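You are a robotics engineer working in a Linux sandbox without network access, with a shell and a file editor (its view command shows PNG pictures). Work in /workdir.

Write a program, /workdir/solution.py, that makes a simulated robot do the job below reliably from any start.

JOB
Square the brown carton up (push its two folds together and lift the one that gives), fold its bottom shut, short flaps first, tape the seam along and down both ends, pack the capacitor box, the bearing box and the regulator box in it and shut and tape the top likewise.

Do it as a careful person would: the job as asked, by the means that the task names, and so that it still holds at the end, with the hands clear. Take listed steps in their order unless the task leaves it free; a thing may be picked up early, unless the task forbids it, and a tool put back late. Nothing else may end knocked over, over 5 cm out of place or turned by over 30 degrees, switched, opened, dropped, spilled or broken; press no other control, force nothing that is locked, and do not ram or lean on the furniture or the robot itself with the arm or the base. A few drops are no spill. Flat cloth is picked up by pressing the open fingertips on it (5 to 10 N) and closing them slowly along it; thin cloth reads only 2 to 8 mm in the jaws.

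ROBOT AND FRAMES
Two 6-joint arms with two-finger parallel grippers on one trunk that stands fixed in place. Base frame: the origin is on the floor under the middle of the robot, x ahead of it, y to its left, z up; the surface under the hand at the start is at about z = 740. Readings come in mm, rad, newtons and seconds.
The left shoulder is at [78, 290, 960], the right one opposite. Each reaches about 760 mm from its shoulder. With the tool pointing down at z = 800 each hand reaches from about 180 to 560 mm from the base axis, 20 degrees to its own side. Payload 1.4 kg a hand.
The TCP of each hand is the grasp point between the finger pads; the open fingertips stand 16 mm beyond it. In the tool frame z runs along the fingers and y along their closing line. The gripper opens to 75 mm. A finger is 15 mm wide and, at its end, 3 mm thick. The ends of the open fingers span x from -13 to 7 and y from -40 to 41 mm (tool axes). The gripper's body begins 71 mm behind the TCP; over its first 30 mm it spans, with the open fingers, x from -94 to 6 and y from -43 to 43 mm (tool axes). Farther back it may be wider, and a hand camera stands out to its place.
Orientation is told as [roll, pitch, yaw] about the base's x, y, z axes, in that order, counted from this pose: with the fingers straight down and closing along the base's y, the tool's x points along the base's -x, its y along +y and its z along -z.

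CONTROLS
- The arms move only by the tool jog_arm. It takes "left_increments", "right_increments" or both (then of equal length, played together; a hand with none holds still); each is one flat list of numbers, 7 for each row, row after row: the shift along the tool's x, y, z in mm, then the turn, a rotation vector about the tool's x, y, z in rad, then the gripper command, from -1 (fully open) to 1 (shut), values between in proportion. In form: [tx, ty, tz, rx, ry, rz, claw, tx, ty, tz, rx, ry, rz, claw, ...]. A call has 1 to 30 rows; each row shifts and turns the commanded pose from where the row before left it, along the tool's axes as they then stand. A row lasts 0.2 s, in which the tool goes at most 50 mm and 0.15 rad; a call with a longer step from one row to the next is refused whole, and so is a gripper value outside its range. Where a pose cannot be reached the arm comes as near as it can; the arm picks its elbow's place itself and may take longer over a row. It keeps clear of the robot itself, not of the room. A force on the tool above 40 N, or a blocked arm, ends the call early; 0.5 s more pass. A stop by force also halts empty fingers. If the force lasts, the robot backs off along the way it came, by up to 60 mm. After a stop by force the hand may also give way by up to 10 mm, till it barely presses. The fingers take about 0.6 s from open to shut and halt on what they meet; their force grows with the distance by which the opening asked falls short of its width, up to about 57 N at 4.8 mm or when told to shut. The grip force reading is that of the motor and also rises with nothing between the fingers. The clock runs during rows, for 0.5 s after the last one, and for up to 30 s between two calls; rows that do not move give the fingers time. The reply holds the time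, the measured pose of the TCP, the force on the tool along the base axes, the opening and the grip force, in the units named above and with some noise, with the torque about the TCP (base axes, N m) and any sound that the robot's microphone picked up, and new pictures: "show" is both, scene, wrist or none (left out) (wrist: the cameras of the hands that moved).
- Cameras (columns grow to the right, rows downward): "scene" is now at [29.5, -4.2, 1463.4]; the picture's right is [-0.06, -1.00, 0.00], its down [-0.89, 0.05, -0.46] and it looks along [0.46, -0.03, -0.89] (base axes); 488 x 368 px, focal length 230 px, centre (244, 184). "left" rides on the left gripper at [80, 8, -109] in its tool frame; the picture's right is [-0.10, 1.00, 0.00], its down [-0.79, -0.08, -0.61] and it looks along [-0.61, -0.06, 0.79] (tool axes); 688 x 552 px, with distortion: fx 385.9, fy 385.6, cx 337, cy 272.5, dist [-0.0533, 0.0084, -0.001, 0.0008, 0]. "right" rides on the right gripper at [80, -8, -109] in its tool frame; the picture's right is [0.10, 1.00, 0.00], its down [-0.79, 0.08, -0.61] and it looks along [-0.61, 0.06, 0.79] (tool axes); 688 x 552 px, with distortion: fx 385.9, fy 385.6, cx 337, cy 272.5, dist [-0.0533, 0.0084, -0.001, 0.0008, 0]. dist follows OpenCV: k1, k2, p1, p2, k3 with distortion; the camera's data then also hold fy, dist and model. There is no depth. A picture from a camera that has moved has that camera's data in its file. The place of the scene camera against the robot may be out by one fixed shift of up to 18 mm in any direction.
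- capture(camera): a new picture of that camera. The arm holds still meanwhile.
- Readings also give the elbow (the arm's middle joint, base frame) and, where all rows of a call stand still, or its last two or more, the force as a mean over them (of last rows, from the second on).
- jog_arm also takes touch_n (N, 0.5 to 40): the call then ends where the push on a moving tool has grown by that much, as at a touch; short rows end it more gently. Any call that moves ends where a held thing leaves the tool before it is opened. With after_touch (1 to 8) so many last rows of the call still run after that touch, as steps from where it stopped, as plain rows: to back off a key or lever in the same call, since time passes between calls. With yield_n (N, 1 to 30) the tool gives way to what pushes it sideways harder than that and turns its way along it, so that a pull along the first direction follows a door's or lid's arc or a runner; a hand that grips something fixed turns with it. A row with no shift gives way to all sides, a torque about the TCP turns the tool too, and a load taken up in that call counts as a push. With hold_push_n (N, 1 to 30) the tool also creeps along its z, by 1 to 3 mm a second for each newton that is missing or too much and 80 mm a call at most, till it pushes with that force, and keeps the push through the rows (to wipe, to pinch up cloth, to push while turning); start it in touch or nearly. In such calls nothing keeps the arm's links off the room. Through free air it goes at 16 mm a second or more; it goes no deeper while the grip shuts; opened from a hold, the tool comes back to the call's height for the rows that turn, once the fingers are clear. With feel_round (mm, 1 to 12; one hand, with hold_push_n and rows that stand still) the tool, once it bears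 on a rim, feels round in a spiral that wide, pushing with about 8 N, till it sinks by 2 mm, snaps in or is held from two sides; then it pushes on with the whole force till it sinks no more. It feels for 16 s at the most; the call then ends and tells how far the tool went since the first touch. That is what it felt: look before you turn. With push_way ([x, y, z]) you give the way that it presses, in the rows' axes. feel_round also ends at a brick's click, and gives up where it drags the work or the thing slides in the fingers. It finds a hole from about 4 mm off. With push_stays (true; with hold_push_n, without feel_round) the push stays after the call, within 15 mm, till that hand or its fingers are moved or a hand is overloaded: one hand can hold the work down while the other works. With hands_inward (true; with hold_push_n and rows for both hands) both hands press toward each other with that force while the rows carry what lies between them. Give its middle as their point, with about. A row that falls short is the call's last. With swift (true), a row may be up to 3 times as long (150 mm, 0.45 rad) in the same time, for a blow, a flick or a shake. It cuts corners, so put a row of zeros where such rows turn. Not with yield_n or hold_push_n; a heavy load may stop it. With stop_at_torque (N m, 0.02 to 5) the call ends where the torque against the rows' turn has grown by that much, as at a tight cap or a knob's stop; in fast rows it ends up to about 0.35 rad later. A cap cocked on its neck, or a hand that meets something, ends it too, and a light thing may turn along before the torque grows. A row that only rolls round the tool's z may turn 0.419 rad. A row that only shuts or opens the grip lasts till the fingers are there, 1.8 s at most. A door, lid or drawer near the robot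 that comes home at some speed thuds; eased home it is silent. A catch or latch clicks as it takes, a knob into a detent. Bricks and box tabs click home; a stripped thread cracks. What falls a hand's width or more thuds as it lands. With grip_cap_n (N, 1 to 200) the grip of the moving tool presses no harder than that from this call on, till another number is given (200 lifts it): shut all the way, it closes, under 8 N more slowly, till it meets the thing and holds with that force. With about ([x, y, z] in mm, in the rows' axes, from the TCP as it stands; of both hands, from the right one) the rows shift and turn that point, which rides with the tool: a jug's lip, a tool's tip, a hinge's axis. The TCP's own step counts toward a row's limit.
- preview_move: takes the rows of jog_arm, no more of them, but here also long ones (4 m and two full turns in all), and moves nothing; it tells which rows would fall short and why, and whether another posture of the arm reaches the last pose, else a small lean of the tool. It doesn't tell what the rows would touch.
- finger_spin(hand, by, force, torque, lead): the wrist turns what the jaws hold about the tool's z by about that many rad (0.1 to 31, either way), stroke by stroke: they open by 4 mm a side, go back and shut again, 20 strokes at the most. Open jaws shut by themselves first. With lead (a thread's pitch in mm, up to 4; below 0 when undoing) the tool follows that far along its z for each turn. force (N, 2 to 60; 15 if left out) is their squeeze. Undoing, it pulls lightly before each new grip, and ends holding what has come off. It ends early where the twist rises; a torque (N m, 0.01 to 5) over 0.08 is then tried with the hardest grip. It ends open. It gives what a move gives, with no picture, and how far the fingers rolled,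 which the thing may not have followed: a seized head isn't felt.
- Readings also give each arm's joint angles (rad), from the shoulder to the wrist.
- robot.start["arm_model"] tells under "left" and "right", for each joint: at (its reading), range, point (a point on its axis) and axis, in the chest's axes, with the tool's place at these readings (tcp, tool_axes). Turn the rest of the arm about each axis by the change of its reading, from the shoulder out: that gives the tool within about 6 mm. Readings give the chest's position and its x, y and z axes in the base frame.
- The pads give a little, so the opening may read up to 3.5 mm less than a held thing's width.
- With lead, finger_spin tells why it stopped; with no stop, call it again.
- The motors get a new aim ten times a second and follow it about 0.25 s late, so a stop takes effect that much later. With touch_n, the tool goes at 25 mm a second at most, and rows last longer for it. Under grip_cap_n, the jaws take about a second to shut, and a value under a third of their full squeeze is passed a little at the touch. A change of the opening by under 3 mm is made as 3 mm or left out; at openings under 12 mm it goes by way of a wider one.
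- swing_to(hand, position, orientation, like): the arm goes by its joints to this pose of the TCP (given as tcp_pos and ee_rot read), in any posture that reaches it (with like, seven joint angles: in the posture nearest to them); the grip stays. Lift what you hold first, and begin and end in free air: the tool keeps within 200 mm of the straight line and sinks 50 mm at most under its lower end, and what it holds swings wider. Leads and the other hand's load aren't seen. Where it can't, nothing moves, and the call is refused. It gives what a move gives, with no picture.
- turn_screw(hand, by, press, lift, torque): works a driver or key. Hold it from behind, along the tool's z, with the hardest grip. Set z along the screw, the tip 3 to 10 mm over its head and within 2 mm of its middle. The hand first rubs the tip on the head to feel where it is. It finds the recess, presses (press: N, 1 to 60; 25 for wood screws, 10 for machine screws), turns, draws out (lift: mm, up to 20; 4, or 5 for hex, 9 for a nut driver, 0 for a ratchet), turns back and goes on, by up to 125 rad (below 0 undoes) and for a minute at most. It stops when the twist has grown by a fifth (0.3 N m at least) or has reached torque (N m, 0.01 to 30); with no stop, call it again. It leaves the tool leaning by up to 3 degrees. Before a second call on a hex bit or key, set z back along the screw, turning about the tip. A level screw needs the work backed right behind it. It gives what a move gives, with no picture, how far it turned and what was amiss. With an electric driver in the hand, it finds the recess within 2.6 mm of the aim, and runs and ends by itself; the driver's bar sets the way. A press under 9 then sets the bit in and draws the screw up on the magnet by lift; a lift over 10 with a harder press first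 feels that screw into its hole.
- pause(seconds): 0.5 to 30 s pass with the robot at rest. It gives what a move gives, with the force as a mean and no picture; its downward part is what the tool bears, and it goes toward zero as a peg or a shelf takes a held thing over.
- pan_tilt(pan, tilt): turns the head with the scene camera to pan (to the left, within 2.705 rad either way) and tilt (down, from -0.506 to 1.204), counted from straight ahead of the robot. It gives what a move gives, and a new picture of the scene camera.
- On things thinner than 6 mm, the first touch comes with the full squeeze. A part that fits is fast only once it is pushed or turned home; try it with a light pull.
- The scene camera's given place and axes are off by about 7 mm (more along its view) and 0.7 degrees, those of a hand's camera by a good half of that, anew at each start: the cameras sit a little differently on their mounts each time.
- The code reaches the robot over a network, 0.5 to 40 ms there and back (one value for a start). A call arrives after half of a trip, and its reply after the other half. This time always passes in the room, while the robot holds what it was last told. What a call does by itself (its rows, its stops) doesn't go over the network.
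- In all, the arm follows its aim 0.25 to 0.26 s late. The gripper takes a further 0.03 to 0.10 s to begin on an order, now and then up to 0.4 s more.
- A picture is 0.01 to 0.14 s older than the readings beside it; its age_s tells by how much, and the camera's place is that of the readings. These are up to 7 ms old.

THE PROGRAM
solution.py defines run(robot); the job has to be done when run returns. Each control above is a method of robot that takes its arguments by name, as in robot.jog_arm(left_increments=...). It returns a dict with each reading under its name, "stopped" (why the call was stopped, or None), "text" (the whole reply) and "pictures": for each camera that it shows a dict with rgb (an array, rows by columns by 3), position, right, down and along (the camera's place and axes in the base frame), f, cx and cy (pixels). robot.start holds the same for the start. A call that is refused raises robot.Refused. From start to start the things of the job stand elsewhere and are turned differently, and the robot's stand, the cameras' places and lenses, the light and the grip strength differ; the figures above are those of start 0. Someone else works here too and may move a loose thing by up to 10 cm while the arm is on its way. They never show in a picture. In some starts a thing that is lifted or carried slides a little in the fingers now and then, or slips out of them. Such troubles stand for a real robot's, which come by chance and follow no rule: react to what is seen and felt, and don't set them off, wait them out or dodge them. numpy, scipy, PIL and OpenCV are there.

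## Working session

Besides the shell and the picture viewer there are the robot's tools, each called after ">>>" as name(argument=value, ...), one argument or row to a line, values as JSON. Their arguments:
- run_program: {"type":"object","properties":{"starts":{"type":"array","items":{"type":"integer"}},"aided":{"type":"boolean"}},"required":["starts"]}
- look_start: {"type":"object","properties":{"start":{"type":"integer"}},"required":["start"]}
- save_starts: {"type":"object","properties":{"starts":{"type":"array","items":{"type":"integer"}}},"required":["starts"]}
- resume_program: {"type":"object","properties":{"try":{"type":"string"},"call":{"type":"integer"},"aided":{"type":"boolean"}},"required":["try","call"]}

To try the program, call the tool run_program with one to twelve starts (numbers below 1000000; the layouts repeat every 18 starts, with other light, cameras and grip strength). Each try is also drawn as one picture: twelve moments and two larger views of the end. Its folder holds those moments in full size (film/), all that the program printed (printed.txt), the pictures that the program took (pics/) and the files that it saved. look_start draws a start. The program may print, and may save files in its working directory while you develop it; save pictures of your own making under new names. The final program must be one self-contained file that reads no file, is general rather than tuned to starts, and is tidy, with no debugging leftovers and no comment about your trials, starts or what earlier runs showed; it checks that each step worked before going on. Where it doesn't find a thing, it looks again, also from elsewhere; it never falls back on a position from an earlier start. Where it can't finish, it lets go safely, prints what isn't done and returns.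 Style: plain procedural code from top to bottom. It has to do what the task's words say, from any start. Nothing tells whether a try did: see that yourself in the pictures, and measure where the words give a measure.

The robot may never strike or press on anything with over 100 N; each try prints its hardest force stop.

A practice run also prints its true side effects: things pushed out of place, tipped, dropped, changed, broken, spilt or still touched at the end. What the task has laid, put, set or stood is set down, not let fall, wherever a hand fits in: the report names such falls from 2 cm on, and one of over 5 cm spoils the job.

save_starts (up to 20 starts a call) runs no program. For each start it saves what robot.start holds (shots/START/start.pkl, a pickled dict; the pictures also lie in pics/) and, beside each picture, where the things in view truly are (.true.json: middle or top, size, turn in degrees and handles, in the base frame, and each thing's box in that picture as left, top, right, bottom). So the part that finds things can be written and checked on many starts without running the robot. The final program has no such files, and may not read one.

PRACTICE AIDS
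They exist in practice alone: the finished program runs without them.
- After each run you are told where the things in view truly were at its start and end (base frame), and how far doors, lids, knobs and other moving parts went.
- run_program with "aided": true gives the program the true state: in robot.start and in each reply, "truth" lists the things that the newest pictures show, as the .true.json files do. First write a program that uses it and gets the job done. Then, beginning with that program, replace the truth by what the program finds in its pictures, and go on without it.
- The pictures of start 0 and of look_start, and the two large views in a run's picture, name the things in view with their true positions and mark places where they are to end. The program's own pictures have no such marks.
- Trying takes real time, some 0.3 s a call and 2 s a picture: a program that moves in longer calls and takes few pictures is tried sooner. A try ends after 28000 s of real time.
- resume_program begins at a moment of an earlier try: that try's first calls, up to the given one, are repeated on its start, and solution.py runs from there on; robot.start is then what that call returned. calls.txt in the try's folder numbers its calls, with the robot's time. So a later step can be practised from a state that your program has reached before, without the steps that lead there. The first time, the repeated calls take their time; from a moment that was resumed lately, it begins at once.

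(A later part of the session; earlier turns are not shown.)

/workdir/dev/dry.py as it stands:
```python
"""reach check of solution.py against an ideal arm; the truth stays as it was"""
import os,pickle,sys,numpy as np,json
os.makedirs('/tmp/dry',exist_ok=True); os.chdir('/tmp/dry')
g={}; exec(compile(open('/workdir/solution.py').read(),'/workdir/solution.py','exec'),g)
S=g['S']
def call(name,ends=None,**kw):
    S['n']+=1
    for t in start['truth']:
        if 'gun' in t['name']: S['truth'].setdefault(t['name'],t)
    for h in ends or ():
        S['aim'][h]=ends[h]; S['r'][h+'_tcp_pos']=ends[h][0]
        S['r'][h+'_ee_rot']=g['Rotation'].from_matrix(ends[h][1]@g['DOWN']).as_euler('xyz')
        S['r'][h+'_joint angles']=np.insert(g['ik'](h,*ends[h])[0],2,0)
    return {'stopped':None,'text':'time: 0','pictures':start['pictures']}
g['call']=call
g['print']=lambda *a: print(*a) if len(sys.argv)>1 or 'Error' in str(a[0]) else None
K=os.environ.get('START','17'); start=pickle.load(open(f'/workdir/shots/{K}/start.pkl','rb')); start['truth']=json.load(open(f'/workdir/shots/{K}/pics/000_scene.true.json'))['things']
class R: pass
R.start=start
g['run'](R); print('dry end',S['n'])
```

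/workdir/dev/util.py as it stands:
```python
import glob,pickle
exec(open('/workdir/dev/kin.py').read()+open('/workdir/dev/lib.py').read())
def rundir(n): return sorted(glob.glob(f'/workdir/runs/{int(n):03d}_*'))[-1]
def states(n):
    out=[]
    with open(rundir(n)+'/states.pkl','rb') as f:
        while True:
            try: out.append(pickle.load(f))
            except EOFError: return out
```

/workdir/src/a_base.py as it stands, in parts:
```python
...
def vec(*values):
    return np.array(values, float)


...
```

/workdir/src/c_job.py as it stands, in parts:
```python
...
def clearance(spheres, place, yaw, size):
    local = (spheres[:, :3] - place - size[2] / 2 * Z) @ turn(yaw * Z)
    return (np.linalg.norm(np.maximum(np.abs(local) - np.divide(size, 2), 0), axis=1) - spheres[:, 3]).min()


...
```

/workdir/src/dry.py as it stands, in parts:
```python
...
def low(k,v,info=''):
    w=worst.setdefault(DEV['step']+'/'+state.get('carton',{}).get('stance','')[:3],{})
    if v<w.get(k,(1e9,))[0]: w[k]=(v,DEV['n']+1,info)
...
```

```bash
cd /workdir/src; cat c_job.py
```

```text
# ---------------------------------------------------------------- the small boxes

def clearance(spheres, place, yaw, size):
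    local = (spheres[:, :3] - place - size[2] / 2 * Z) @ turn(yaw * Z)
    return (np.linalg.norm(np.maximum(np.abs(local) - np.divide(size, 2), 0), axis=1) - spheres[:, 3]).min()


def box_grasp(name):
    """The most upright grasp that is within reach and clear of the other boxes: pose and span, or None."""
    place, yaw = state["boxes"][name]
    size = BOXES[name]
    choices = []
    for quarter, tilt, twist in itertools.product(range(4), range(-40, 31, 10), (0, -12, 12)):
        span = size[1 - quarter % 2]
        along = turn((yaw + quarter * np.pi / 2 + rad(twist)) * Z) @ X
        R = axes(blend(-Z, along, -tilt), along)
        pose = place + max(11, size[2] - 22) * Z - (5 + tilt / 5) * along, R
        if span < 55 and reachable("left", pose):
            spheres = hand_spheres("left", pose, span + 25)
            room = min([clearance(spheres, *state["boxes"][other], BOXES[other])
                        for other in state["boxes"] if other != name] + [12])
            cost = abs(tilt) + 2 * abs(twist) - 5 * room + abs(solve_arm("left", pose)[0][5])
            choices.append((cost, pose, span))
    return min(choices, key=lambda choice: choice[0])[1:] if choices else None


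def above(hand, pose, height):
    return leaned_into_reach(hand, shifted(pose, height * Z))


def draw_nearer(name):
    """Drags a box that no grasp reaches toward the shoulder, with the fingertips on its top."""
    top = state["boxes"][name][0] + BOXES[name][2] * Z
    out = unit((top - (60, 300, 0)) * (1, 1, 0))
    pose = leaned_into_reach("left", (top + 5 * out, axes(-Z, -out)))
    press = -3 * Z
    move({"left": route("left", above("left", pose, 50))}, opening=15)
    move({"left": [loaded("left", pose, press), loaded("left", shifted(pose, -90 * out), press),
                   shifted(pose, 60 * Z - 90 * out)]}, step=15)
    state["boxes"][name] = state["boxes"][name][0] - 80 * out, state["boxes"][name][1]


def take_box(name):
    """Picks a box up with the left hand and returns the grasp in the box's own frame."""
    for _ in range(5):
        grasp, expected = box_grasp(name), state["boxes"][name][0]
        if grasp is None:
            draw_nearer(name)
            continue
        move({"left": route("left", above("left", grasp[0], 75))}, opening=75)
        find_box(name)
        if box_grasp(name) and np.linalg.norm(state["boxes"][name][0] - expected) < 25:
            break
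    else:
        raise RuntimeError(f"the {name} cannot be reached")
    pose, span = box_grasp(name)
    move({"left": route("left", above("left", pose, 45)) + [pose]}, step=25, opening=span + 25)
    settle("left", pose, 4)
    take_hold("left", name, span, BOX_GRIP)
    tip = pose_of("left")[0]
    move({"left": [above("left", pose_of("left"), 80)]})
    place, yaw = state["boxes"].pop(name)
    return turn(-yaw * Z) @ (tip - place), turn(-yaw * Z) @ pose[1]


def stock_place():
    """A free place on the table to the left of the work."""
    near, left = state["table"]
    places = [vec(x, y, TABLE) for x in np.arange(max(near + 50, 270), 510, 10)
              for y in np.arange(STOCK_EDGE + 20, max(min(left - 55, 420), STOCK_EDGE + 21), 10)]
    room = [min([np.linalg.norm(place - other) for other, _ in state["boxes"].values()] + [105]) for place in places]
    return places[int(np.argmax(room))]


def stock_box(name):
    """Moves a box to where it is out of the way and can be taken from straight above."""
    tip, R = take_box(name)
    place, now = stock_place(), solve_arm("left", state["aim"]["left"])[0]
    choices = []
    for yaw in rad(np.arange(0, 360, 15)):
        pose = place + turn(yaw * Z) @ tip - 2 * Z, turn(yaw * Z) @ R
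        q, margin = solve_arm("left", pose)
        choices.append((10 * (margin < 0.12) + 3 * abs(np.sin(yaw)) + 0.3 * abs(q - now).max(), yaw, pose))
    _, yaw, pose = min(choices, key=lambda choice: choice[0])
    move({"left": route("left", above("left", pose, 70)) + [shifted(pose, 25 * Z), shifted(pose, 10 * Z), pose]})
    grip("left", min(75, gap_of("left") + 22))
    move({"left": [above("left", pose, 80)]})
    state["boxes"][name] = place, yaw


def in_stock(name):
    place = state["boxes"][name][0]
    return place[1] > STOCK_EDGE and np.hypot(place[0] - 60, place[1] - 300) < 460


def clear_work_place():
    locate_boxes()
    for name in sorted(BOXES, key=lambda name: -state["boxes"][name][0][1]):
        if not in_stock(name):
            stock_box(name)
    step_aside("left")


# ---------------------------------------------------------------- opening the carton

def carton_axes():
    """Level directions: along the carton to the right, and across it away from the robot."""
    along = turn(state["carton"]["yaw"] * Z) @ X
    return along, np.cross(Z, along)


def work_place():
    return vec(max(360, state["table"][0] + 110), -20, TABLE)


def poker(hand, point, along, lean):
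    """Shut fingers that lean along the carton with their tip at the point."""
    return leaned_into_reach(hand, (point, axes(blend(-Z, along, lean), np.cross(along, Z))))


def at_folds(middle, along, spare, height, force=0.0, press=0.0):
    left, right = (middle + reach * along + height * Z for reach in (-LENGTH / 2 - spare, LENGTH / 2 + WIDTH + spare))
    return {"left": loaded("left", poker("left", left, along, 10), force * along - press * Z),
            "right": loaded("right", poker("right", right, along, 0), -force * along - press / 2 * Z)}


def together(*stations):
    return {hand: [station[hand] for station in stations] for hand in stations[0]}


def slide_flat():
    """Takes the flat carton between two fingertips at its folds and slides it in front of the robot."""
    look_at_carton()
    middle, (along, _) = state["carton"]["at"], carton_axes()
    goal = vec(432, -50, TABLE)
    move({hand: route(hand, pose) for hand, pose in at_folds(middle, along, 16, 70).items()}, opening=0)
    move(together(at_folds(middle, along, 16, -2, 0, 4)), step=20)
    move(together(*(at_folds(middle + t * (goal - middle), unit(along * (1 - t) - Y * t), 0, -2, 7, 4)
                    for t in (0, 0, 0.2, 0.4, 0.6, 0.8, 1))), step=15)
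    lag = goal[0] - (pose_of("left")[0] + pose_of("right")[0])[0] / 2
    move(together(at_folds(goal + lag * X, -Y, 0, -2, 7, 4)), step=15)
    state["carton"].update(at=goal, yaw=-np.pi / 2)


def square_up():
    """Pushes the two folds together and lifts the right one over, past square, so that the creases keep."""
    slide_flat()
    along, stop, start = -Y, pose_of("left")[0], pose_of("right")[0]

    def station(force, angle, lean, other=-15, spare=0):
        fold = start + WIDTH * (blend(along, Z, angle) - along) + (spare + state["opening"]["right"] / 2) * along
        return {"left": loaded("left", poker("left", stop, along, lean), force * along - 5 * Z),
                "right": loaded("right", poker("right", fold, along, other), force * unit(stop - fold) - 4 * (angle < 2) * Z)}

    def span_after(*stations):
        move(together(*(station(*numbers) for numbers in stations)), step=10, spin=0.07)
        note("span", np.linalg.norm(pose_of("left")[0] - pose_of("right")[0]) - gap_of("right") / 2)
        return np.linalg.norm(pose_of("left")[0] - pose_of("right")[0]) - gap_of("right") / 2

    # Leaning, with its outer fingertip on the table, the right hand has the inner one at the very crease.
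    for opening in (13, 9, 16, 12, 6):
        move(together(station(0, 1, 10, -10, 3), station(0, 3, 10, -25, 14)), step=20)
        grip("right", opening)
        require(span_after((0, 1, 10, -25, 12), (6, 1, 10, -25)) > LENGTH + WIDTH - 25, "the folds were missed")
        flat = span_after((7, 22, 10, -25))
        span_after((24, 22, 10, -25))
        if span_after((8, 22, 12, -25), (8, 32, 18, -20)) < flat - 7:
            break
        span_after((6, 1, 10, -25))
    else:
        require(False, "the folds did not give")
    span_after((6, 38, 30), (4, 45, 40), (3, 60, 50), (2, 75, 62), (3, 90, 62), (3, 105, 62), (3, 120, 62), (3, 132, 62))
    last = station(0, 68, 45, -10, 12)
    away = {"left": poker("left", stop - 40 * along + 70 * Z, along, 30),
            "right": poker("right", last["right"][0] + 50 * along + 40 * Z, along, 0)}
    move(together(station(0, 110, 62), station(0, 90, 62), station(0, 75, 55), last, away), step=20, spin=0.1)
    step_aside("left", "right")
    state["carton"].update(stance="lying", skew=rad(62))
    look_at_carton()
    require(state["carton"]["skew"] > rad(40), "the carton did not open")


def stand_up(stance, goal, yaw):
    """Pinches the upper near flap of the lying carton and stands the carton on its far side."""
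    carton, (along, across) = state["carton"], carton_axes()
    wall = WIDTH * blend(along, Z, np.degrees(carton["skew"]))
    start = carton["at"] + wall + 5 * Z - 89 * across
    R = axes(blend(across, -Z, 8), along)
    move({"right": route("right", (start - 30 * across + 130 * Z, R))
          + [(start - 52 * across + height * Z, R) for height in (60, 10)]}, opening=75)
    move({"right": [(start, R)]}, step=20)
    take_hold("right", "flap", BOARD)
    edge = carton["at"] + (HEIGHT / 2 + (FLAP if stance == "inverted" else BOARD / 2)) * across
    foot = goal - turn(-np.pi / 2 * along) @ wall / 2 - BOARD * across

    def tipped(angle, lag=0):
        way = min(angle / 70, 1)
        pivot = edge + way * (foot - edge) + (12 * np.sin(np.pi * way) + 6 * np.sin(2 * rad(angle))) * Z
        swing = turn(way * (yaw - carton["yaw"]) * Z)
        tip = pivot + turn(-rad(angle) * along) @ (start - edge)
        return goal + swing @ (tip - goal), swing @ turn(-rad(angle - lag) * along) @ R

    move({"right": [tipped(angle) for angle in (14, 28, 42, 56, 70)]}, step=25, spin=0.1)
    move({"right": [tipped(80, 4), tipped(90, 14)]}, step=12)
    note("tipped")
    grip("right", 60)
    move({"right": [shifted(tipped(90, 35), 55 * Z)]})
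    step_aside("right")
    carton.update(stance=stance, at=goal, yaw=yaw, flaps=dict.fromkeys(carton["flaps"], 0.0))
    look_at_carton()


def stand_on_top_flaps():
    stand_up("inverted", work_place() - 110 * Y, -np.pi / 2)


# ---------------------------------------------------------------- flaps

def rim_height():
    """Height of the long flaps' hinges on the side that is up."""
    return TABLE + HEIGHT + (FLAP if state["carton"]["stance"] == "inverted" else BOARD / 2)


def long_hinge(side):
    """Middle of the hinge of the far (side 1) or the near (side -1) long flap."""
    carton, (along, across) = state["carton"], carton_axes()
    wall = WIDTH * blend(along, across, np.degrees(carton["skew"]))
    return carton["at"] + side * (wall + BOARD * across) / 2 + (rim_height() - TABLE) * Z


def fold_short_flap(holder, pusher, deepest):
    """One hand holds the near long flap; the other pushes the short flap on its side well past shut."""
    def hold(hinge, toward):
        return hinge - HOLD_BACK * toward + 48 * Z, axes(toward - Z, -toward)

    toward = SIDE[holder] * carton_axes()[0]
    pinch = hold(long_hinge(-1), toward)
    move({holder: route(holder, shifted(pinch, 70 * Z - 30 * toward)) + [shifted(pinch, h * Z) for h in (55, 25, 0)]},
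         opening=45)
    take_hold(holder, "long flap", BOARD)
    out = -SIDE[holder] * Y
    rim = work_place() + (rim_height() - TABLE) * Z
    pinch = hold(rim - (WIDTH + BOARD) / 2 * X, out)

    def push(angle, hinge):
        outward = blend(out, Z, max(angle, 0))
        tip = hinge + PUSH_RADIUS * (np.cos(rad(max(angle, 0))) * Z - np.sin(rad(angle)) * out) + 4 * outward
        return tip - np.interp(angle, (25, 60, 120), (37, 22, 8)) * X, axes(blend(-Z, -out, np.interp(angle, (10, 100, 165), (45, 33, 3))), out)

    hinge = rim + (LENGTH + BOARD) / 2 * out - BOARD * Z
    move({holder: [pinch, loaded(holder, pinch, -4 * Z)]}, step=20)
    move({pusher: route(pusher, shifted(push(-60, hinge), 40 * out + 10 * Z))}, opening=45)
    move({pusher: [push(-10, hinge)]}, step=12)
    angle, force, radial = -5.0, 1.5, 0.0
    for _ in range(22):
        goal = min(angle + 14, deepest + 3)
        press = force * blend(out, Z, max(angle, 0))
        state["opening"][pusher] = np.interp(goal, (40, 80), (45, 15))
        move({pusher: [loaded(pusher, push(goal, hinge), radial * blend(Z, -out, angle) - press)],
              holder: [loaded(holder, pinch, 0.8 * press * (1, 1, 0) - 4 * Z)]}, step=12)
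        hinge[:2] = (pose_of(holder)[0] + (HOLD_BACK + (LENGTH + BOARD) / 2) * out + WIDTH / 2 * X)[:2]
        arm = pose_of(pusher)[0] - 4 * blend(out, Z, max(angle, 0)) - hinge
        reached = np.degrees(np.arctan2(-arm @ out, arm[2]))
        note("F %.1f %.1f angle %.0f r %.0f" % (force, radial, reached, np.hypot(arm @ out, arm[2])))
        force = np.clip(force + 0.1 * (goal + 3 - reached), 0, 10)
        radial = np.clip(0.7 * radial + 0.15 * (PUSH_RADIUS - np.hypot(arm @ out, arm[2])), -3, 3)
        angle, gain = reached, reached - angle
        if angle > deepest - 3 or (angle > 150 and gain < 3):
            break
    back = [push(a, hinge) for a in np.linspace(angle, 75, 4)]
    move({pusher: back + [shifted(push(60, hinge), 30 * Z + 60 * out)], holder: [loaded(holder, pinch, -2 * Z)]}, step=25)
    grip(holder, 45)
    move({holder: [shifted(pinch, 65 * Z)]})
    step_aside("left", "right")
    state["carton"].update(at=work_place(), yaw=-np.pi / 2, skew=np.pi / 2)
    state["carton"]["flaps"][pusher] = 88.0
    look_at_carton()


def lock_square():
    """A first short flap between the long walls keeps the carton square while the other is creased."""
    fold_short_flap("left", "right", 130)


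def fold_left_flap():
    fold_short_flap("right", "left", 182)


def fold_right_flap():
    fold_short_flap("left", "right", 182)


def crease_long_flap(side):
    """Pinches the left end of a long flap, slides the carton to the taping place and rolls the flap over its hinge."""
    carton = state["carton"]

    def pinch(angle, depth=19, radius=61):
        along, across = carton_axes()
        up = blend(Z, -side * across, angle)
        return long_hinge(side) + (depth - LENGTH / 2) * along + radius * up, axes(along - 0.35 * up, -up)

    move({"left": route("left", pinch(0, -40, 100)) + [pinch(0, -30, 60)]}, opening=45)
    picture("left")
    move({"left": [pinch(0)]}, step=20)
    take_hold("left", "long flap", BOARD)
    carton.update(at=TAPE_PLACE.copy(), yaw=TAPE_YAW)
    move({"left": [pinch(0)]}, step=20, spin=0.08)
    along, across = carton_axes()
    move({"left": [loaded("left", pinch(angle), -7 * Z, long_hinge(side) - 30 * along, side * min(angle / 40, 0.35) * along)
                   for angle in (0, 0, 10, 20, 35, 50, 65, 82)]}, step=10, spin=0.1)
    ask("pause", seconds=6)
    note("rolled", np.degrees(turn_between(pinch(82)[1], pose_of("left")[1])))
    move({"left": [pinch(65), pinch(43)]}, step=12)
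    grip("left", 30)
    move({"left": [pinch(43, -40)]})
    carton["flaps"]["far" if side > 0 else "near"] = 43.0
    look_at_carton()


def crease_far_flap():
    crease_long_flap(1)


def crease_near_flap():
    crease_long_flap(-1)


# ---------------------------------------------------------------- the tape gun

def gun_grasp(place, yaw):
    """The grasp on the handle of the lying gun, turned as little as the wrist needs, or None."""
    tip = place + turn(yaw * Z) @ GUN_GRASP[0]
    poses = [(tip, turn((yaw + extra) * Z) @ GUN_GRASP[1]) for extra in rad(np.arange(13))]
    return next((pose for pose in poses if all(reachable("right", shifted(pose, h * Z), 0.04) for h in (0, 100))), None)


def shift_gun(goal, goal_yaw):
    """Slides the lying gun by its handle to a place, and turns it as far toward a direction as the wrist allows."""
    place, yaw = state["gun"]
    choices = []
    for way, share in itertools.product((1, -1), np.linspace(0, 1, 9)):
        path = []
        for t in np.linspace(0, 1, 6):
            G = turn((yaw + t * share * wrapped(goal_yaw - yaw)) * Z)
            tip = place + t * (goal - place) + G @ (-82, -17, -12)
            out = (tip - (60, -300, 0)) * (1, 1, 0)
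            path.append((tip, axes(blend(-Z, unit(out), np.interp(np.linalg.norm(out), (420, 600), (0, 45))), way * G @ X)))
        choices.append((all(reachable("right", pose, 0.04) for pose in path), share, path))
    path = max(choices, key=lambda choice: choice[:2])[2]
    move({"right": route("right", above("right", path[0], 100)) + [shifted(path[0], 50 * Z), path[0]]}, opening=70)
    take_hold("right", "tape gun's handle", 23)
    move({"right": [loaded("right", pose, 3 * Z) for pose in path] + path[-1:]}, step=20, spin=0.1)
    grip("right", 70)
    move({"right": [shifted(path[-1], 50 * Z), above("right", path[-1], 100)]})
    state["gun"] = goal, goal_yaw
    step_aside("right")


def carrying_gun(pose, force=0 * Z):
    """The aim that holds the gun at the hand's pose and presses its roller with a force."""
    G = pose[1] @ state["gun in hand"][1].T
    origin = pose[0] - G @ state["gun in hand"][0]
    moment = np.cross(G @ (ROLLER - GUN_BALANCE), force) / 1000
    return loaded("right", pose, GUN_WEIGHT * Z + force, origin + G @ GUN_BALANCE, moment)


def gun_aim(roller, along, lean, force=0 * Z):
    """The aim for the gun upright on its roller, with its handle leaning against the carton's direction."""
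    down = blend(-Z, along, lean)
    G = axes(np.cross(down, blend(along, Z, lean)), down)
    tip, R = state["gun in hand"]
    return carrying_gun((roller + G @ (tip - ROLLER), G @ R), force)


def gun_waiting(height=45):
    return gun_aim(vec(450, -485, TABLE + height), turn(rad(-70) * Z) @ X, 0)


def gun_spheres(pose):
    spheres = np.array([(33 + 30 * np.cos(angle), 7.5 + 30 * np.sin(angle), 0, 30) for angle in np.arange(8) * np.pi / 4]
                       + [(x, y, z, 13) for x, y in ((141, -50), (125, -24)) for z in (-17, 17)])
    return np.c_[pose[0] + (spheres[:, :3] - GUN_GRASP[0]) @ GUN_GRASP[1] @ pose[1].T, spheres[:, 3]]


def gun_rising(pose):
    """Aims that turn the gun from lying to upright, no higher than it takes to clear table and carton."""
    carton, aims = state["carton"], []
    bulk = LENGTH + 10, WIDTH + 10, rim_height() - TABLE + FLAP * np.cos(rad(min(carton["flaps"].values())))
    start, end = (solve_arm("right", aim)[0] for aim in (carrying_gun(shifted(pose, 50 * Z)), gun_waiting()))
    for q in np.linspace(start, end, 11)[1:-1]:
        aim = arm_chain("right", q)[-1]
        for lift in range(0, 260, 10):
            spheres = gun_spheres(shifted(aim, (lift - 40) * Z))
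            if (spheres[:, 2] - spheres[:, 3]).min() > TABLE + 25 and clearance(spheres, carton["at"], carton["yaw"], bulk) > 30:
                break
        aims.append(shifted(aim, lift * Z))
    return [carrying_gun(shifted(pose, 50 * Z))] + aims + [gun_waiting()]


def take_gun():
    find_gun()
    state.setdefault("gun home", state["gun"])
    if not gun_grasp(*state["gun"]):
        shift_gun(*GUN_REST)
    move({"right": route("right", shifted(gun_grasp(*state["gun"]), 100 * Z))}, opening=60)
    find_gun()
    pose = gun_grasp(*state["gun"])
    move({"right": [shifted(pose, 60 * Z), pose]}, step=20)
    settle("right", pose)
    take_hold("right", "tape gun's handle", 23)
    state["gun in hand"] = GUN_GRASP
    move({"right": [carrying_gun(shifted(pose, 10 * Z))] + gun_rising(pose)}, step=30)
    measure_gun_in_hand()


def lay_gun(pose):
    move({"right": gun_rising(pose)[::-1]}, step=30)
    move({"right": [carrying_gun(shifted(pose, 20 * Z)), pose]}, step=12)
    grip("right", 60)
    del state["gun in hand"]
    move({"right": [shifted(pose, 100 * Z)]})
    G = pose[1] @ GUN_GRASP[1].T
    state["gun"] = pose[0] - G @ GUN_GRASP[0], np.arctan2(G[1, 0], G[0, 0])
    step_aside("right")


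def rest_gun():
    lay_gun(gun_grasp(*GUN_REST))


def return_gun():
    if gun_grasp(*state["gun home"]):
        lay_gun(gun_grasp(*state["gun home"]))
    else:
        rest_gun()
        find_gun()
        shift_gun(*state["gun home"])


def seam_top():
    return state["carton"]["at"] + (rim_height() + BOARD / 2 - TABLE) * Z


def roll(*stations):
    """Runs the roller through stations: place along the seam, height over it, lean, and the push both ways."""
    along, _ = carton_axes()
    heard = move({"right": [gun_aim(seam_top() + place * along + height * Z, along, lean, push * along - press * Z)
                            for place, height, lean, push, press in stations]}, step=10)
    note("roll", stations[-1], heard)
    return heard


def press_flaps():
    (along, _), top = carton_axes(), seam_top()
    R = axes(along - Z, -along)
    top = top - 7 * np.cross(Z, along)
    move({"left": route("left", (top - 130 * along + 100 * Z, R)) + [(top - 40 * along + 70 * Z, R)]}, opening=75)
    picture("left")
    for height, force, opening in ((46, 0, 75), (38, 2, 60), (24, 5, 50), (0, 13, 50)):
        move({"left": [loaded("left", (top - 40 * along + height * Z, R), -force * Z)]}, step=12, opening=opening)
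        note("press", (pose_of("left")[0] - top) @ np.cross(Z, along))
    look_at_carton()


def start_tape():
    (along, across), top = carton_axes(), seam_top()
    move({"right": [gun_waiting(top[2] - TABLE), gun_aim(top + 160 * along + 30 * Z, along, -10)]})
    aim_roller()
    roll((150, -55, -10, 0, 0), (135, -55, -10, 0, 0), (124, -55, -10, -5, 0))
    require("rip" in roll((124, -30, -10, -5, 0), (124, -5, -5, -5, 0)), "the tape did not take")
    roll((124, 5, -3, -2, 0), (118, 15, -2, -1, 0), (110, 18, -2, 0, 1))
    roll((100, 12, -2, -0.5, 6), (50, 12, 0, -1, 8), (35, 12, 0, -1, 12))
    picture("left")


def hold_far_edge():
    (along, across), top = carton_axes(), seam_top()
    gun_arm = np.vstack([arm_spheres("right", solve_arm("right", gun_aim(top - place * along + height * Z, along, lean))[0], 22)
                         for place, height, lean in ((124, 8, 55), (124, -58, 55), (160, -50, 25))])
    choices = []
    for back, yaw, pitch in itertools.product((90, 65), (30, 38, 46, 54), (20, 28)):
        pose = top - back * along + 60 * across, axes(blend(blend(along, -across, yaw), -Z, pitch), -Z)
        q, margin = solve_arm("left", loaded("left", pose, -10 * Z))
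        if margin > 0.08 and reachable("left", shifted(pose, 25 * Z)):
            choices.append((gap_between(arm_spheres("left", q, 0), gun_arm), pose, back, yaw, pitch))
    note([(round(c[0]), *c[2:]) for c in choices])
    hold = max(choices, key=lambda choice: choice[0])[1]
    now = pose_of("left")
    move({"left": [now, shifted(now, 30 * Z - 20 * along)]})
    move({"left": route("left", shifted(hold, 25 * Z))}, opening=0)
    move({"left": [hold, loaded("left", hold, -10 * Z)]}, step=15)


def finish_tape():
    roll((0, 12, 5, -1, 8), (-60, 12, 12, -0.5, 6), (-95, 12, 16, -0.3, 5))
    roll((-112, 12, 18, -0.3, 4), (-124, 5, 20, 0, 1), (-130, -7, 20, 0, 0))
    roll((-124, -8, 22, 2, 0))
    roll((-124, -14, 35, 3, 0))
    roll((-124, -20, 45, 3, 0), (-124, -28, 54, 4, 0))
    roll((-124, -60, 54, 4, 0))
    picture("left")
    for lean in (42, 34, 26, 18):
        if "snap" in roll((-124, -58, lean, 4, 0)):
            break
    roll((-165, -50, 25, 0, 0), (-165, 50, 25, 0, 0))


def leave_tape():
    (along, across), top = carton_axes(), seam_top()
    move({"right": [gun_aim(top + 60 * Z, along, 10), gun_waiting(top[2] + 60 - TABLE), gun_waiting()]})
    now = pose_of("left")
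    move({"left": [now, shifted(now, 50 * Z - 30 * along)]})
    step_aside("left")
    state["carton"]["flaps"].update(near=90.0, far=90.0)
    look_at_carton()


# ---------------------------------------------------------------- turning over and packing

def lay_on_side():
    """Takes the carton between its end walls and lays it down with its opening toward the robot."""
    carton = state["carton"]
    look_at_carton()
    goal = vec(435, -70, TABLE)

    def station(angle, force, spare=0.0, lift=0.0):
        way = min(angle / 75, 1)
        C = turn((carton["yaw"] * (1 - way) - way * np.pi / 2) * Z) @ turn(-rad(angle) * X)
        height = (FLAP + HEIGHT / 2) * np.cos(rad(angle)) + (WIDTH / 2 + BOARD) * np.sin(rad(angle)) + lift
        middle = carton["at"] + way * (goal - carton["at"]) + height * Z
        aims = {}
        for hand, lean, twist in (("left", 24, 0), ("right", 55 - 13 * way, np.pi / 2)):
            inward, forward = SIDE[hand] * C @ X, C @ blend(Y, -Z, 21)
            R = axes(blend(inward, forward, lean), forward - inward) @ turn(twist * Z)
            aims[hand] = loaded(hand, (middle - (LENGTH / 2 + BOARD + spare) * inward, R), force * inward)
        return aims

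    grip("right", 0)
    state["opening"]["left"] = 56
    move({hand: route(hand, above(hand, pose, 90), pose) for hand, pose in station(0, 0, 25).items()})
    move(together(station(0, 0), station(0, 10)), step=10)
    note("squeezed")
    move(together(*(station(angle, 10, lift=22) for angle in (0, 15, 30, 45))), step=20, spin=0.1)
    note("half")
    move(together(*(station(angle, 10, lift=15) for angle in (60, 75, 88))), step=20, spin=0.1)
    note("turned")
    move(together(station(90, 8, lift=-8), station(90, 0, lift=-3), station(90, 0, 30)), step=12)
    note("down")
    move({hand: route(hand, above(hand, pose, 120), aside(hand)) for hand, pose in station(90, 0, 35).items()})
    carton.update(stance="lying", at=goal, yaw=-np.pi / 2, taped=True)
    look_at_carton()


def stand_upright():
    stand_up("upright", work_place(), PACK_YAW)


def pack_box(name, side):
    """Sets a box down on the carton's floor: against the far (side 1) or the near (-1) wall, or in the middle."""
    locate_boxes()
    tip, grasp = take_box(name)
    move({"left": route("left", aside("left"))})
    look_at_carton()
    along, across = carton_axes()
    _, width, height = BOXES[name]
    floor = state["carton"]["at"] + 2 * BOARD * Z + 4 * along
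    upright = axes(blend(-Z, -along, 2), -along)
    tilt = turn(side * rad(22) * along)
    edge = floor + side * (WIDTH / 2 + 2 - width) * across
    pose = edge + tilt @ (side * width / 2 * across + tip[2] * Z), tilt @ upright
    entry = [leaned_into_reach("left", (floor + (level + tip[2]) * Z, upright)) for level in (200, 110, 60)]
    move({"left": route("left", above("left", shifted(entry[0], -100 * along), 10), entry[0]) + entry[1:2]})
    picture("left")
    move({"left": [entry[2], shifted(pose, 12 * Z)]}, step=15)
    settle("left", shifted(pose, 12 * Z))
    move({"left": [shifted(state["aim"]["left"], -18 * Z)]}, step=10)
    note("down")
    grip("left", gap_of("left") + 9)
    move({"left": [shifted(pose, 30 * tilt @ Z)] + entry[::-1]}, step=25)
    picture("left")
    step_aside("left")
    state["packed"].append(name)


def pack_capacitor():
    pack_box("capacitor box", 1)


def pack_bearing():
    pack_box("bearing box", -1)


def pack_regulator():
    pack_box("regulator box", 0)
    look_at_carton()


SHUT = (fold_left_flap, fold_right_flap, take_gun, crease_far_flap, crease_near_flap, press_flaps, start_tape,
        hold_far_edge, finish_tape, leave_tape)
STEPS = (survey, clear_work_place, square_up, stand_on_top_flaps, lock_square, *SHUT, rest_gun, lay_on_side, stand_upright,
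         pack_capacitor, pack_bearing, pack_regulator, *SHUT, return_gun)


def let_go():
    """Takes the load off the arms, opens the fingers on all but the tape gun and draws the hands clear."""
    if "right" not in state["holding"]:
        state.pop("gun in hand", None)
    for hand in ["left"] + ["right"] * ("gun in hand" not in state):
        pose = pose_of(hand)
        move({hand: [pose]})
        grip(hand, min(75, gap_of(hand) + 12))
        move({hand: [above(hand, shifted(pose, -30 * pose[1][:, 2]), 50)]})
        step_aside(hand)


def attempt(step, tries=4):
    for left in reversed(range(tries)):
        try:
            return step()
        except RuntimeError as trouble:
            note("!!", step.__name__, trouble)
            if not left or not ("slipped" in str(trouble) or "missed" in str(trouble)):
                raise
            let_go()


def begin(robot):
    state.clear()
    state.update(robot=robot, reading={name: value for name, value in robot.start.items() if name != "pictures"})
    state.update(aim={hand: pose_of(hand) for hand in SIDE}, opening={hand: 75.0 for hand in SIDE}, packed=[], holding=set())
```

```bash
cd /workdir/src; cat b_truth.py; echo ------; cat devwrap.py; echo ------; cat dry.py; echo -----; cat mk; echo ----; cat util.py; echo ----; cat tr; echo ---; cat rel; cat ../l
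```

```text
def picture(camera):
    return ask("capture", camera=camera)["pictures"][camera]


def survey():
    step_aside("left", "right")
    ask("pan_tilt", pan=-0.15, tilt=1.0)
    state["table"] = (260.0, 340.0)
    state["carton"] = dict(stance="flat", skew=rad(2), flaps=dict.fromkeys(("near", "far", "left", "right"), 0.0))
    state["carton"].update(true_state())


def locate_boxes():
    picture("scene")
    if not DEV["dry"] or "boxes" not in state:
        state["boxes"] = {}
        for name in set(BOXES) - set(state["packed"]):
            t = DEV["all"][name]
            state["boxes"][name] = vec(*t["centre"][:2], TABLE), rad(t["yaw"])


def find_box(name):
    picture("left")
    if not DEV["dry"]:
        t = DEV["all"][name]
        state["boxes"][name] = vec(*t["centre"][:2], TABLE), rad(t["yaw"])


def look_at_carton():
    picture("scene")
    if not DEV["dry"]:
        state["carton"].update(true_state())


def find_gun():
    picture("right")
    if not DEV["dry"] or "gun" not in state:
        t = DEV["all"]["red tape gun"]
        state["gun"] = vec(*t["centre"]), rad(t["yaw"])


def measure_gun_in_hand():
    picture("right")
    true_grasp()


def aim_roller():
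    picture("left")
    picture("scene")
    true_grasp()
------


import sys, pickle, time, os, traceback
np.set_printoptions(precision=1, suppress=True, linewidth=200)
DEV = {"n": 0, "truth": {}, "all": {}, "dry": False, "theta": np.pi / 2}
LOG = open("log.txt", "a", buffering=1) if "/runs/" in os.getcwd() else None


def log(*a):
    print(*a, file=LOG)


def take_truth(r):
    if "truth" in r:
        DEV["truth"] = {t["name"].replace("brown carton ", ""): t for t in r["truth"]}
        DEV["all"].update(DEV["truth"])


_ask = ask
def ask(control, **kw):
    r = _ask(control, **kw)
    DEV["n"] += 1
    take_truth(r)
    std = ('tcp_pos', 'ee_rot', '_ft_', 'finger_', 'joint angles', 'elbow', 'chest', 'head', 'time', 'joints allow', 'pictures', 'stops so far', 'mean force')
    extra = [l for l in r["text"].split("\n") if not any(s in l.split(':')[0] for s in std) and l != 'heard: rip']
    if extra and control == "jog_arm":
        log("  ##", DEV["n"], extra)
    if not DEV["dry"]:
        for c, p in (r.get("pictures") or {}).items():
            cv2.imwrite(f"c{DEV['n']:04d}_{c}.png", p["rgb"][:, :, ::-1])
        dump(control, {c: {k: v for k, v in p.items() if k != 'rgb'} for c, p in (r.get("pictures") or {}).items()})
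    return r


def dump(kind, extra):
    keep = {k: v for k, v in state.items() if k != "robot" and (kind == "step" or k not in ("empty", "view"))}
    with open("states.pkl", "ab") as f:
        pickle.dump((DEV["n"], kind, keep, DEV, extra), f)


def true_walls(theta):
    d = vec(np.cos(theta), 0, np.sin(theta)); n = vec(np.sin(theta), 0, -np.cos(theta))
    return {"front": (-75 * d, X, -Z, 110, 50.3), "back": (75 * d, X, Z, 110, 50.3), "left": (-110 * X, d, -n, 75, 46.8), "right": (110 * X, d, n, 75, 46.8)}


def true_carton(T=None):
    T = T or DEV["truth"]
    for k in ("left wall", "right wall", "back wall"):
        if k in T:
            DEV["theta"] = rad(T[k]["now"] if k != "back wall" else 180 - T[k]["now"])
    th = DEV["theta"]
    A, B = [], []
    for k, (m, a, n, hl, hh) in true_walls(th).items():
        t = T.get("brown carton" if k == "front" else k + " wall")
        if t:
            A.append(m + 1.75 * n); B.append(t["centre"])
            if "axis" in t:
                A.append(m + 1.75 * n - 100 * Y); B.append(vec(*t["centre"]) + 100 * vec(*t["axis"]))
        for e, s in (("top", 1), ("bottom", -1)):
            t = T.get(f"{k} {e} flap")
            if t:
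                p = m + 1.75 * n + s * hh * Y
                A.append(p); B.append(t["pivot"])
                A.append(p + 100 * np.cross(s * Y, -n)); B.append(vec(*t["pivot"]) + 100 * vec(*t["axis"]))
                A.append(p + 38.4 * (s * Y * np.cos(rad(t["now"])) - n * np.sin(rad(t["now"])))); B.append(t["centre"])
    if len(A) < 3:
        return None
    A, B = np.array(A), np.array(B, float)
    R = Rotation.align_vectors(B - B.mean(0), A - A.mean(0))[0].as_matrix()
    return B.mean(0) - R @ A.mean(0), R, th


def true_state(T=None):
    cc = true_carton(T)
    if cc is None:
        return {}
    c, C, th = cc
    if C[2, 2] > .7:
        c = c + C @ true_walls(th)["front"][0]
    elif C[2, 2] < -.7:
        c = c + C @ true_walls(th)["back"][0]; th = np.pi - th
    elif C[2, 1] > .7:
        th = np.pi - th
    return dict(at=vec(*c[:2], TABLE), yaw=np.arctan2(C[1, 0], C[0, 0]), skew=th)


def true_gun():
    t = DEV["truth"].get("red tape gun")
    if not t or DEV["dry"]:
        return None
    p, R = pose_of("right"); G = R @ GUN_GRASP[1].T
    a, b = unit(G @ vec(93.5, 17, 0)), unit(vec(*t["centre"]) - t["handles"][0])
    return vec(*t["centre"]), turn(np.cross(a, b)) @ G


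def true_grasp():
    g = true_gun()
    if g:
        p, R = pose_of("right")
        state["gun in hand"] = g[1].T @ (p - g[0]), g[1].T @ R
        log("  grasp", state["gun in hand"][0], np.degrees(Rotation.from_matrix(state["gun in hand"][1] @ GUN_GRASP[1].T).as_rotvec()))


def note(*a):
    if DEV["dry"]:
        return
    T = DEV["truth"]; cc = true_carton(); more = []
    if cc:
        c, C, th = cc
        more = ["| w=%.0f" % np.degrees(th), " ".join(sorted("".join(w[0] for w in k.split()[1::-1]) + f"={t['now']:.0f}" for k, t in T.items() if "flap" in k and abs(t['now']) > 1.5 and not (C[2, 1] > .7 and 'bottom' in k and abs(t['now'] - 90) < 3))),
                c.round(), "yaw %.0f" % np.degrees(np.arctan2(C[1, 0], C[0, 0]))]
        if abs(C[2]).max() < .9995:
            more += ["tilt", np.degrees(np.arcsin(C[2].clip(-1, 1))).round()]
        for k in BOXES:
            if k in T and np.linalg.norm(T[k]["centre"] - c) < 100 and DEV["step"][:4] in ("pack", "fold", "retu") and a and a[0][0] != "F":
                more += [k[:3], (C.T @ (T[k]["centre"] - c)).round(), "%.0f/%.0f" % (np.degrees(wrapped(rad(T[k]["yaw"]) - np.arctan2(C[1, 0], C[0, 0]), np.pi)), T[k].get("tilt", 0))]
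        if a and a[0] == "roll":
            B = np.array([C[:, 0], np.cross(Z, C[:, 0]), Z]); top = c + 52 * Z; g = true_gun()
            p, R = pose_of("right"); G = R @ state["gun in hand"][1].T
            more += ["roller", (B @ (p + G @ (ROLLER - state["gun in hand"][0]) - top)).round(), "lean %.0f" % np.degrees(np.arctan2(G[:, 0] @ B[0], -G[2, 0]))]
            if g:
                more += ["true", (B @ (g[0] + g[1] @ ROLLER - top)).round()]
    log(" ", DEV["n"], *a, *more)


def run(robot):
    begin(robot)
    take_truth(robot.start)
    first = 0
    if RESUME:
        with open(f"/workdir/runs/{RESUME[0]}/states.pkl", "rb") as f:
            while True:
                n, kind, s, d, extra = pickle.load(f)
                if kind == "step" and n == RESUME[1]:
                    state.update(s); DEV.update(d, dry=DEV["dry"])
                    first = [i for i, st in enumerate(STEPS) if st.__name__ == extra[0]][extra[1]]
                    break
    t0 = time.time()
    try:
        for i in range(first, min(len(STEPS), first + COUNT) + 1):
            name = STEPS[i].__name__ if i < len(STEPS) else "end"
            DEV["step"] = name
            if not DEV["dry"]:
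                dump("step", (name, sum(s.__name__ == name for s in STEPS[:i])))
            note("==", name, "t=%.0f real=%.0f" % (state["reading"]["time"], time.time() - t0))
            if i < min(len(STEPS), first + COUNT):
                attempt(STEPS[i])
    except Exception:
        log(" < ".join(f"{f.name}:{f.lineno}" for f in traceback.extract_tb(sys.exc_info()[2])[:0:-1]), repr(sys.exc_info()[1]))
        note("failed")
------
"""kinematic dry run of solution.py: reach margins, gaps between arms, to the pole, table, leaflet and the carton"""
import os,pickle,sys,json,numpy as np
os.makedirs('/tmp/dry',exist_ok=True); os.chdir('/tmp/dry')
exec(compile(open('/workdir/solution.py').read(),'/workdir/solution.py','exec'))
if 'def true_state' in open('/workdir/solution.py').read():
    _old={f.__name__ for f in STEPS}; exec(open('/workdir/src/b_truth.py').read()); STEPS=tuple(globals().get(f.__name__,f) for f in STEPS)
DEV['dry']=True
K=os.environ.get('START','17'); start=pickle.load(open(f'/workdir/shots/{K}/start.pkl','rb')); start['truth']=json.load(open(f'/workdir/shots/{K}/pics/000_scene.true.json'))['things']
DEV['all']['red tape gun']={'centre':[450,-600,769],'yaw':8}
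worst={}; clock={}
def low(k,v,info=''):
    w=worst.setdefault(DEV['step']+'/'+state.get('carton',{}).get('stance','')[:3],{})
    if v<w.get(k,(1e9,))[0]: w[k]=(v,DEV['n']+1,info)
def require(c,m): pass
_gap=gap_of
class Any(float):
    def __sub__(s,o): return 0.
def gap_of(h): return Any(45.)
class R:
    start=start; t=0
    def jog_arm(s,**kw):
        P={h:state['aim'][h] for h in SIDE}; out={}
        rows={h:np.reshape(kw[h+'_increments'],(-1,7)) for h in SIDE if h+'_increments' in kw}
        n=len(next(iter(rows.values()))); s.t+=.2*n+.5; clock[DEV['step']]=clock.get(DEV['step'],0)+.2*n+.5
        for i in range(n):
            A={}
            for h in SIDE:
                if h in rows:
                    r=rows[h][i]; assert np.linalg.norm(r[:3])<=50 and np.linalg.norm(r[3:6])<=.15 and abs(r[6])<=1,r
                    p,Q=P[h]; Q2=Q@turn(r[3:6]); P[h]=(p-Q@TIP+Q@r[:3]+Q2@TIP,Q2)
                q,m=solve_arm(h,P[h]); low('reach',m*100,h+str(q.round(1))); A[h]=a=arm_spheres(h,q,state['opening'][h])
                low('pole',20+np.maximum(a[20:,0]-a[20:,3]-42,np.minimum(a[20:,2]-a[20:,3]-960,abs(a[20:,1])-a[20:,3]-40)).min(),h)
                b=a[:-72]; low('table',(b[:,2]-b[:,3]-740).min(),h)
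                d=(573+(a[:,2]-740)*.364-a[:,0])*.94-a[:,3]; d=np.maximum(np.maximum(d,a[:,2]-a[:,3]-1005),a[:,1]-a[:,3]-120)
                if K=='17': low('leaf',d.min(),h)
                c=state.get('carton',{})
                if h=='right' and 'gun in hand' in state:
                    G=P[h][1]@GUN_GRASP[1].T; o=P[h][0]-G@GUN_GRASP[0]
                    g=np.array([(33+30*np.cos(t),7.5+30*np.sin(t),z,25) for t in np.arange(8)*np.pi/4 for z in(-8,8)]+[(x,y,z,12) for x,y in((141.5,-50.5),(125,-24),(105,-35)) for z in(-18,18)]+[(x,-17,0,16) for x in(-140,-110,-80)])
                    g=np.c_[o+g[:,:3]@G.T,g[:,3]]
                    d=(573+(g[:,2]-740)*.364-g[:,0])*.94-g[:,3]; d=np.maximum(np.maximum(d,g[:,2]-g[:,3]-1005),-400-g[:,1]-g[:,3]); low('leaf',d.min(),'gun')
                    if DEV['step'] in('take_gun','rest_gun','return_gun','leave_tape','crease_far_flap'):
                        low('guncarton',clearance(np.r_[g,a],c['at'],c['yaw'],(227,157,rim_height()-740+77*np.cos(rad(min(c['flaps'].values()))))),h)
                if c.get('stance') in('inverted','upright') and os.environ.get('CARTON'):
                    low('carton',clearance(b,c['at'],c['yaw'],(227,157,rim_height()-740+77*np.cos(rad(min(c['flaps'].values()))))),h)
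            a,b=A['left'],A['right']; d=np.linalg.norm(a[:,None,:3]-b[None,:,:3],axis=2)-a[:,None,3]-b[None,:,3]
            low('arms',d.min(),str(tuple(map(int,np.unravel_index(d.argmin(),d.shape)))))
        for h in SIDE:
            out[h+'_tcp_pos']=P[h][0]-P[h][1]@TIP; out[h+'_ee_rot']=Rotation.from_matrix(P[h][1]@DOWN).as_euler('xyz')
        return dict(out,stopped=None,text='time: 0\nheard: rip',time=s.t)
    def capture(s,**kw): return dict(stopped=None,text='',pictures=start['pictures'])
    pan_tilt=pause=capture
r=R(); run(r)
lim=dict(guncarton=35,reach=5,pole=35,table=12,leaf=25,arms=35,carton=10)
for k,w in worst.items():
    bad={a:(round(v[0]),)+v[1:] for a,v in w.items() if v[0]<lim[a]}
    if bad: print(k,bad)
print('dry end',DEV['n'],'calls',round(r.t),'s', {k:round(v) for k,v in clock.items()} if len(sys.argv)>1 else '')
-----
#!/bin/bash
# ./mk [count] [run call] ; LOOK=b_look.py for vision
cd /workdir/src
R=None; n=${2/./_start}; [[ $n == *start* ]] || n="${n}_*"; [ -n "$2" ] && R="('$(basename $(ls -d ../runs/$n | tail -1))',$3)"
(cat a_base.py ${LOOK:-b_truth.py} c_job.py devwrap.py $EXTRA; echo "RESUME=$R; COUNT=${1:-99}") > ../solution.py
[ -z "$NODRY" ] && python3 dry.py $V
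----
import glob,pickle,sys,os
for _f in ('a_base.py',os.environ.get('LOOK','b_truth.py'),'c_job.py','devwrap.py'): exec(compile(open('/workdir/src/'+_f).read(),'/workdir/src/'+_f,'exec'))
def rundir(n):
    a=str(n).split("."); return sorted(glob.glob(f"/workdir/runs/{int(a[0]):03d}_start"+(a[1] if len(a)>1 else "*")))[-1]
def states(n):
    with open(rundir(n)+'/states.pkl','rb') as f:
        while True:
            try: k,kind,s,d,extra=pickle.load(f)
            except EOFError: return
            state.update(s); DEV.update(d); yield k,kind,extra
----
#!/usr/bin/env python3
exec(open('/workdir/src/util.py').read())
a,b=map(int,sys.argv[2].split('-'))
for k,kind,extra in states(sys.argv[1]):
    if a<=k<=b and kind=='jog_arm':
        out=[]
        for h in ({'l':'left','r':'right'}[c] for c in sys.argv[3]):
            p=pose_of(h)[0]; t=true_state(); rel=turn(-t['yaw']*Z)@(p-t['at']) if t else p
            out+=[h[0],p.round(),'rel',rel.round(),'F',np.round(state['reading'][h+'_ft_force']),'g',gap_of(h)]
        note(*out)
---
#!/usr/bin/env python3
exec(open('/workdir/src/util.py').read())
a,b=map(int,sys.argv[2].split('-'))
for k,kind,extra in states(sys.argv[1]):
    if a<=k<=b and kind=='jog_arm':
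        c,C,th=true_carton()
        print(k,*[x for h in SIDE for x in (h[0],pose_of(h)[0].round(),'rel',(C.T@(pose_of(h)[0]-c)).round(),'F',np.round(state['reading'][h+'_ft_force']))],c.round(),'w=%.0f'%np.degrees(th))
#!/bin/bash
# l [run[_startK]] : prints logs
n=${1:-$(ls /workdir/runs | tail -1 | cut -c1-3)}; n=${n/./_start}; [[ $n == *start* ]] || n="${n}_*"
for d in /workdir/runs/$n; do echo "#### $(basename $d)"; cat $d/log.txt; done
```

View /workdir/start0/pics/000_scene.png

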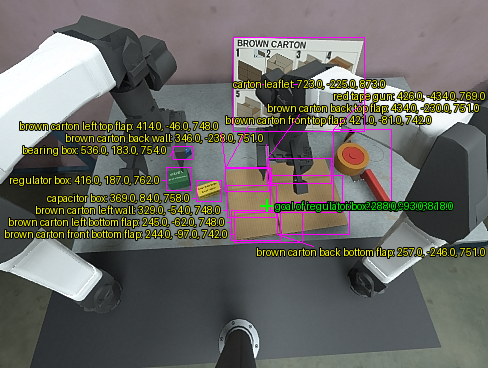

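```bash
cd /workdir/src; ./sub dry.py <<'E'
                low('pole',20+np.maximum(a[20:,0]-a[20:,3]-42,np.minimum(a[20:,2]-a[20:,3]-960,abs(a[20:,1])-a[20:,3]-40)).min(),h)
===>
                low('pole',20+min(clearance(a[10:],vec(0,0,870),0,(316,820,23)),clearance(a[10:],vec(0,0,870),0,(70,70,600))),h)
E
START=0 ./mk; ../l 64 | cut -c1-260 | tail -30; ../l 63.0 | grep -v -e " F " -e " span" | cut -c1-230 | sed -n 1,200p | grep -e "==" -e "!!" -e "down"
```

```text
square_up/fla {'table': (-13, 41, 'left')}
stand_on_top_flaps/lyi {'pole': (-2, 45, 'right')}
take_gun/inv {'reach': (4, 140, 'right[-0.7  0.4  2.2  0.3  1.2  2. ]'), 'leaf': (1, 140, 'gun')}
crease_far_flap/inv {'pole': (19, 148, 'left')}
leave_tape/inv {'guncarton': (20, 195, 'right')}
rest_gun/inv {'guncarton': (23, 199, 'right')}
lay_on_side/inv {'pole': (6, 207, 'left')}
stand_upright/lyi {'pole': (15, 216, 'right')}
pack_bearing/upr {'reach': (5, 252, 'left[ 0.8  1.2  0.6  1.5  1.2 -0.5]')}
crease_far_flap/upr {'pole': (-2, 349, 'left')}
hold_far_edge/upr {'table': (11, 383, 'left')}
finish_tape/upr {'table': (11, 384, 'left')}
leave_tape/upr {'table': (11, 396, 'left'), 'guncarton': (21, 396, 'right')}
return_gun/upr {'reach': (4, 402, 'right[-0.7  0.4  2.2  0.3  1.2  2. ]'), 'leaf': (1, 402, 'gun'), 'guncarton': (5, 403, 'right')}
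dry end 405 calls 620 s 
#### 64_*cat: '/workdir/runs/64_*/log.txt': No such file or directory
cat: /workdir/runs/63_start0/log.txt: No such file or directory
```

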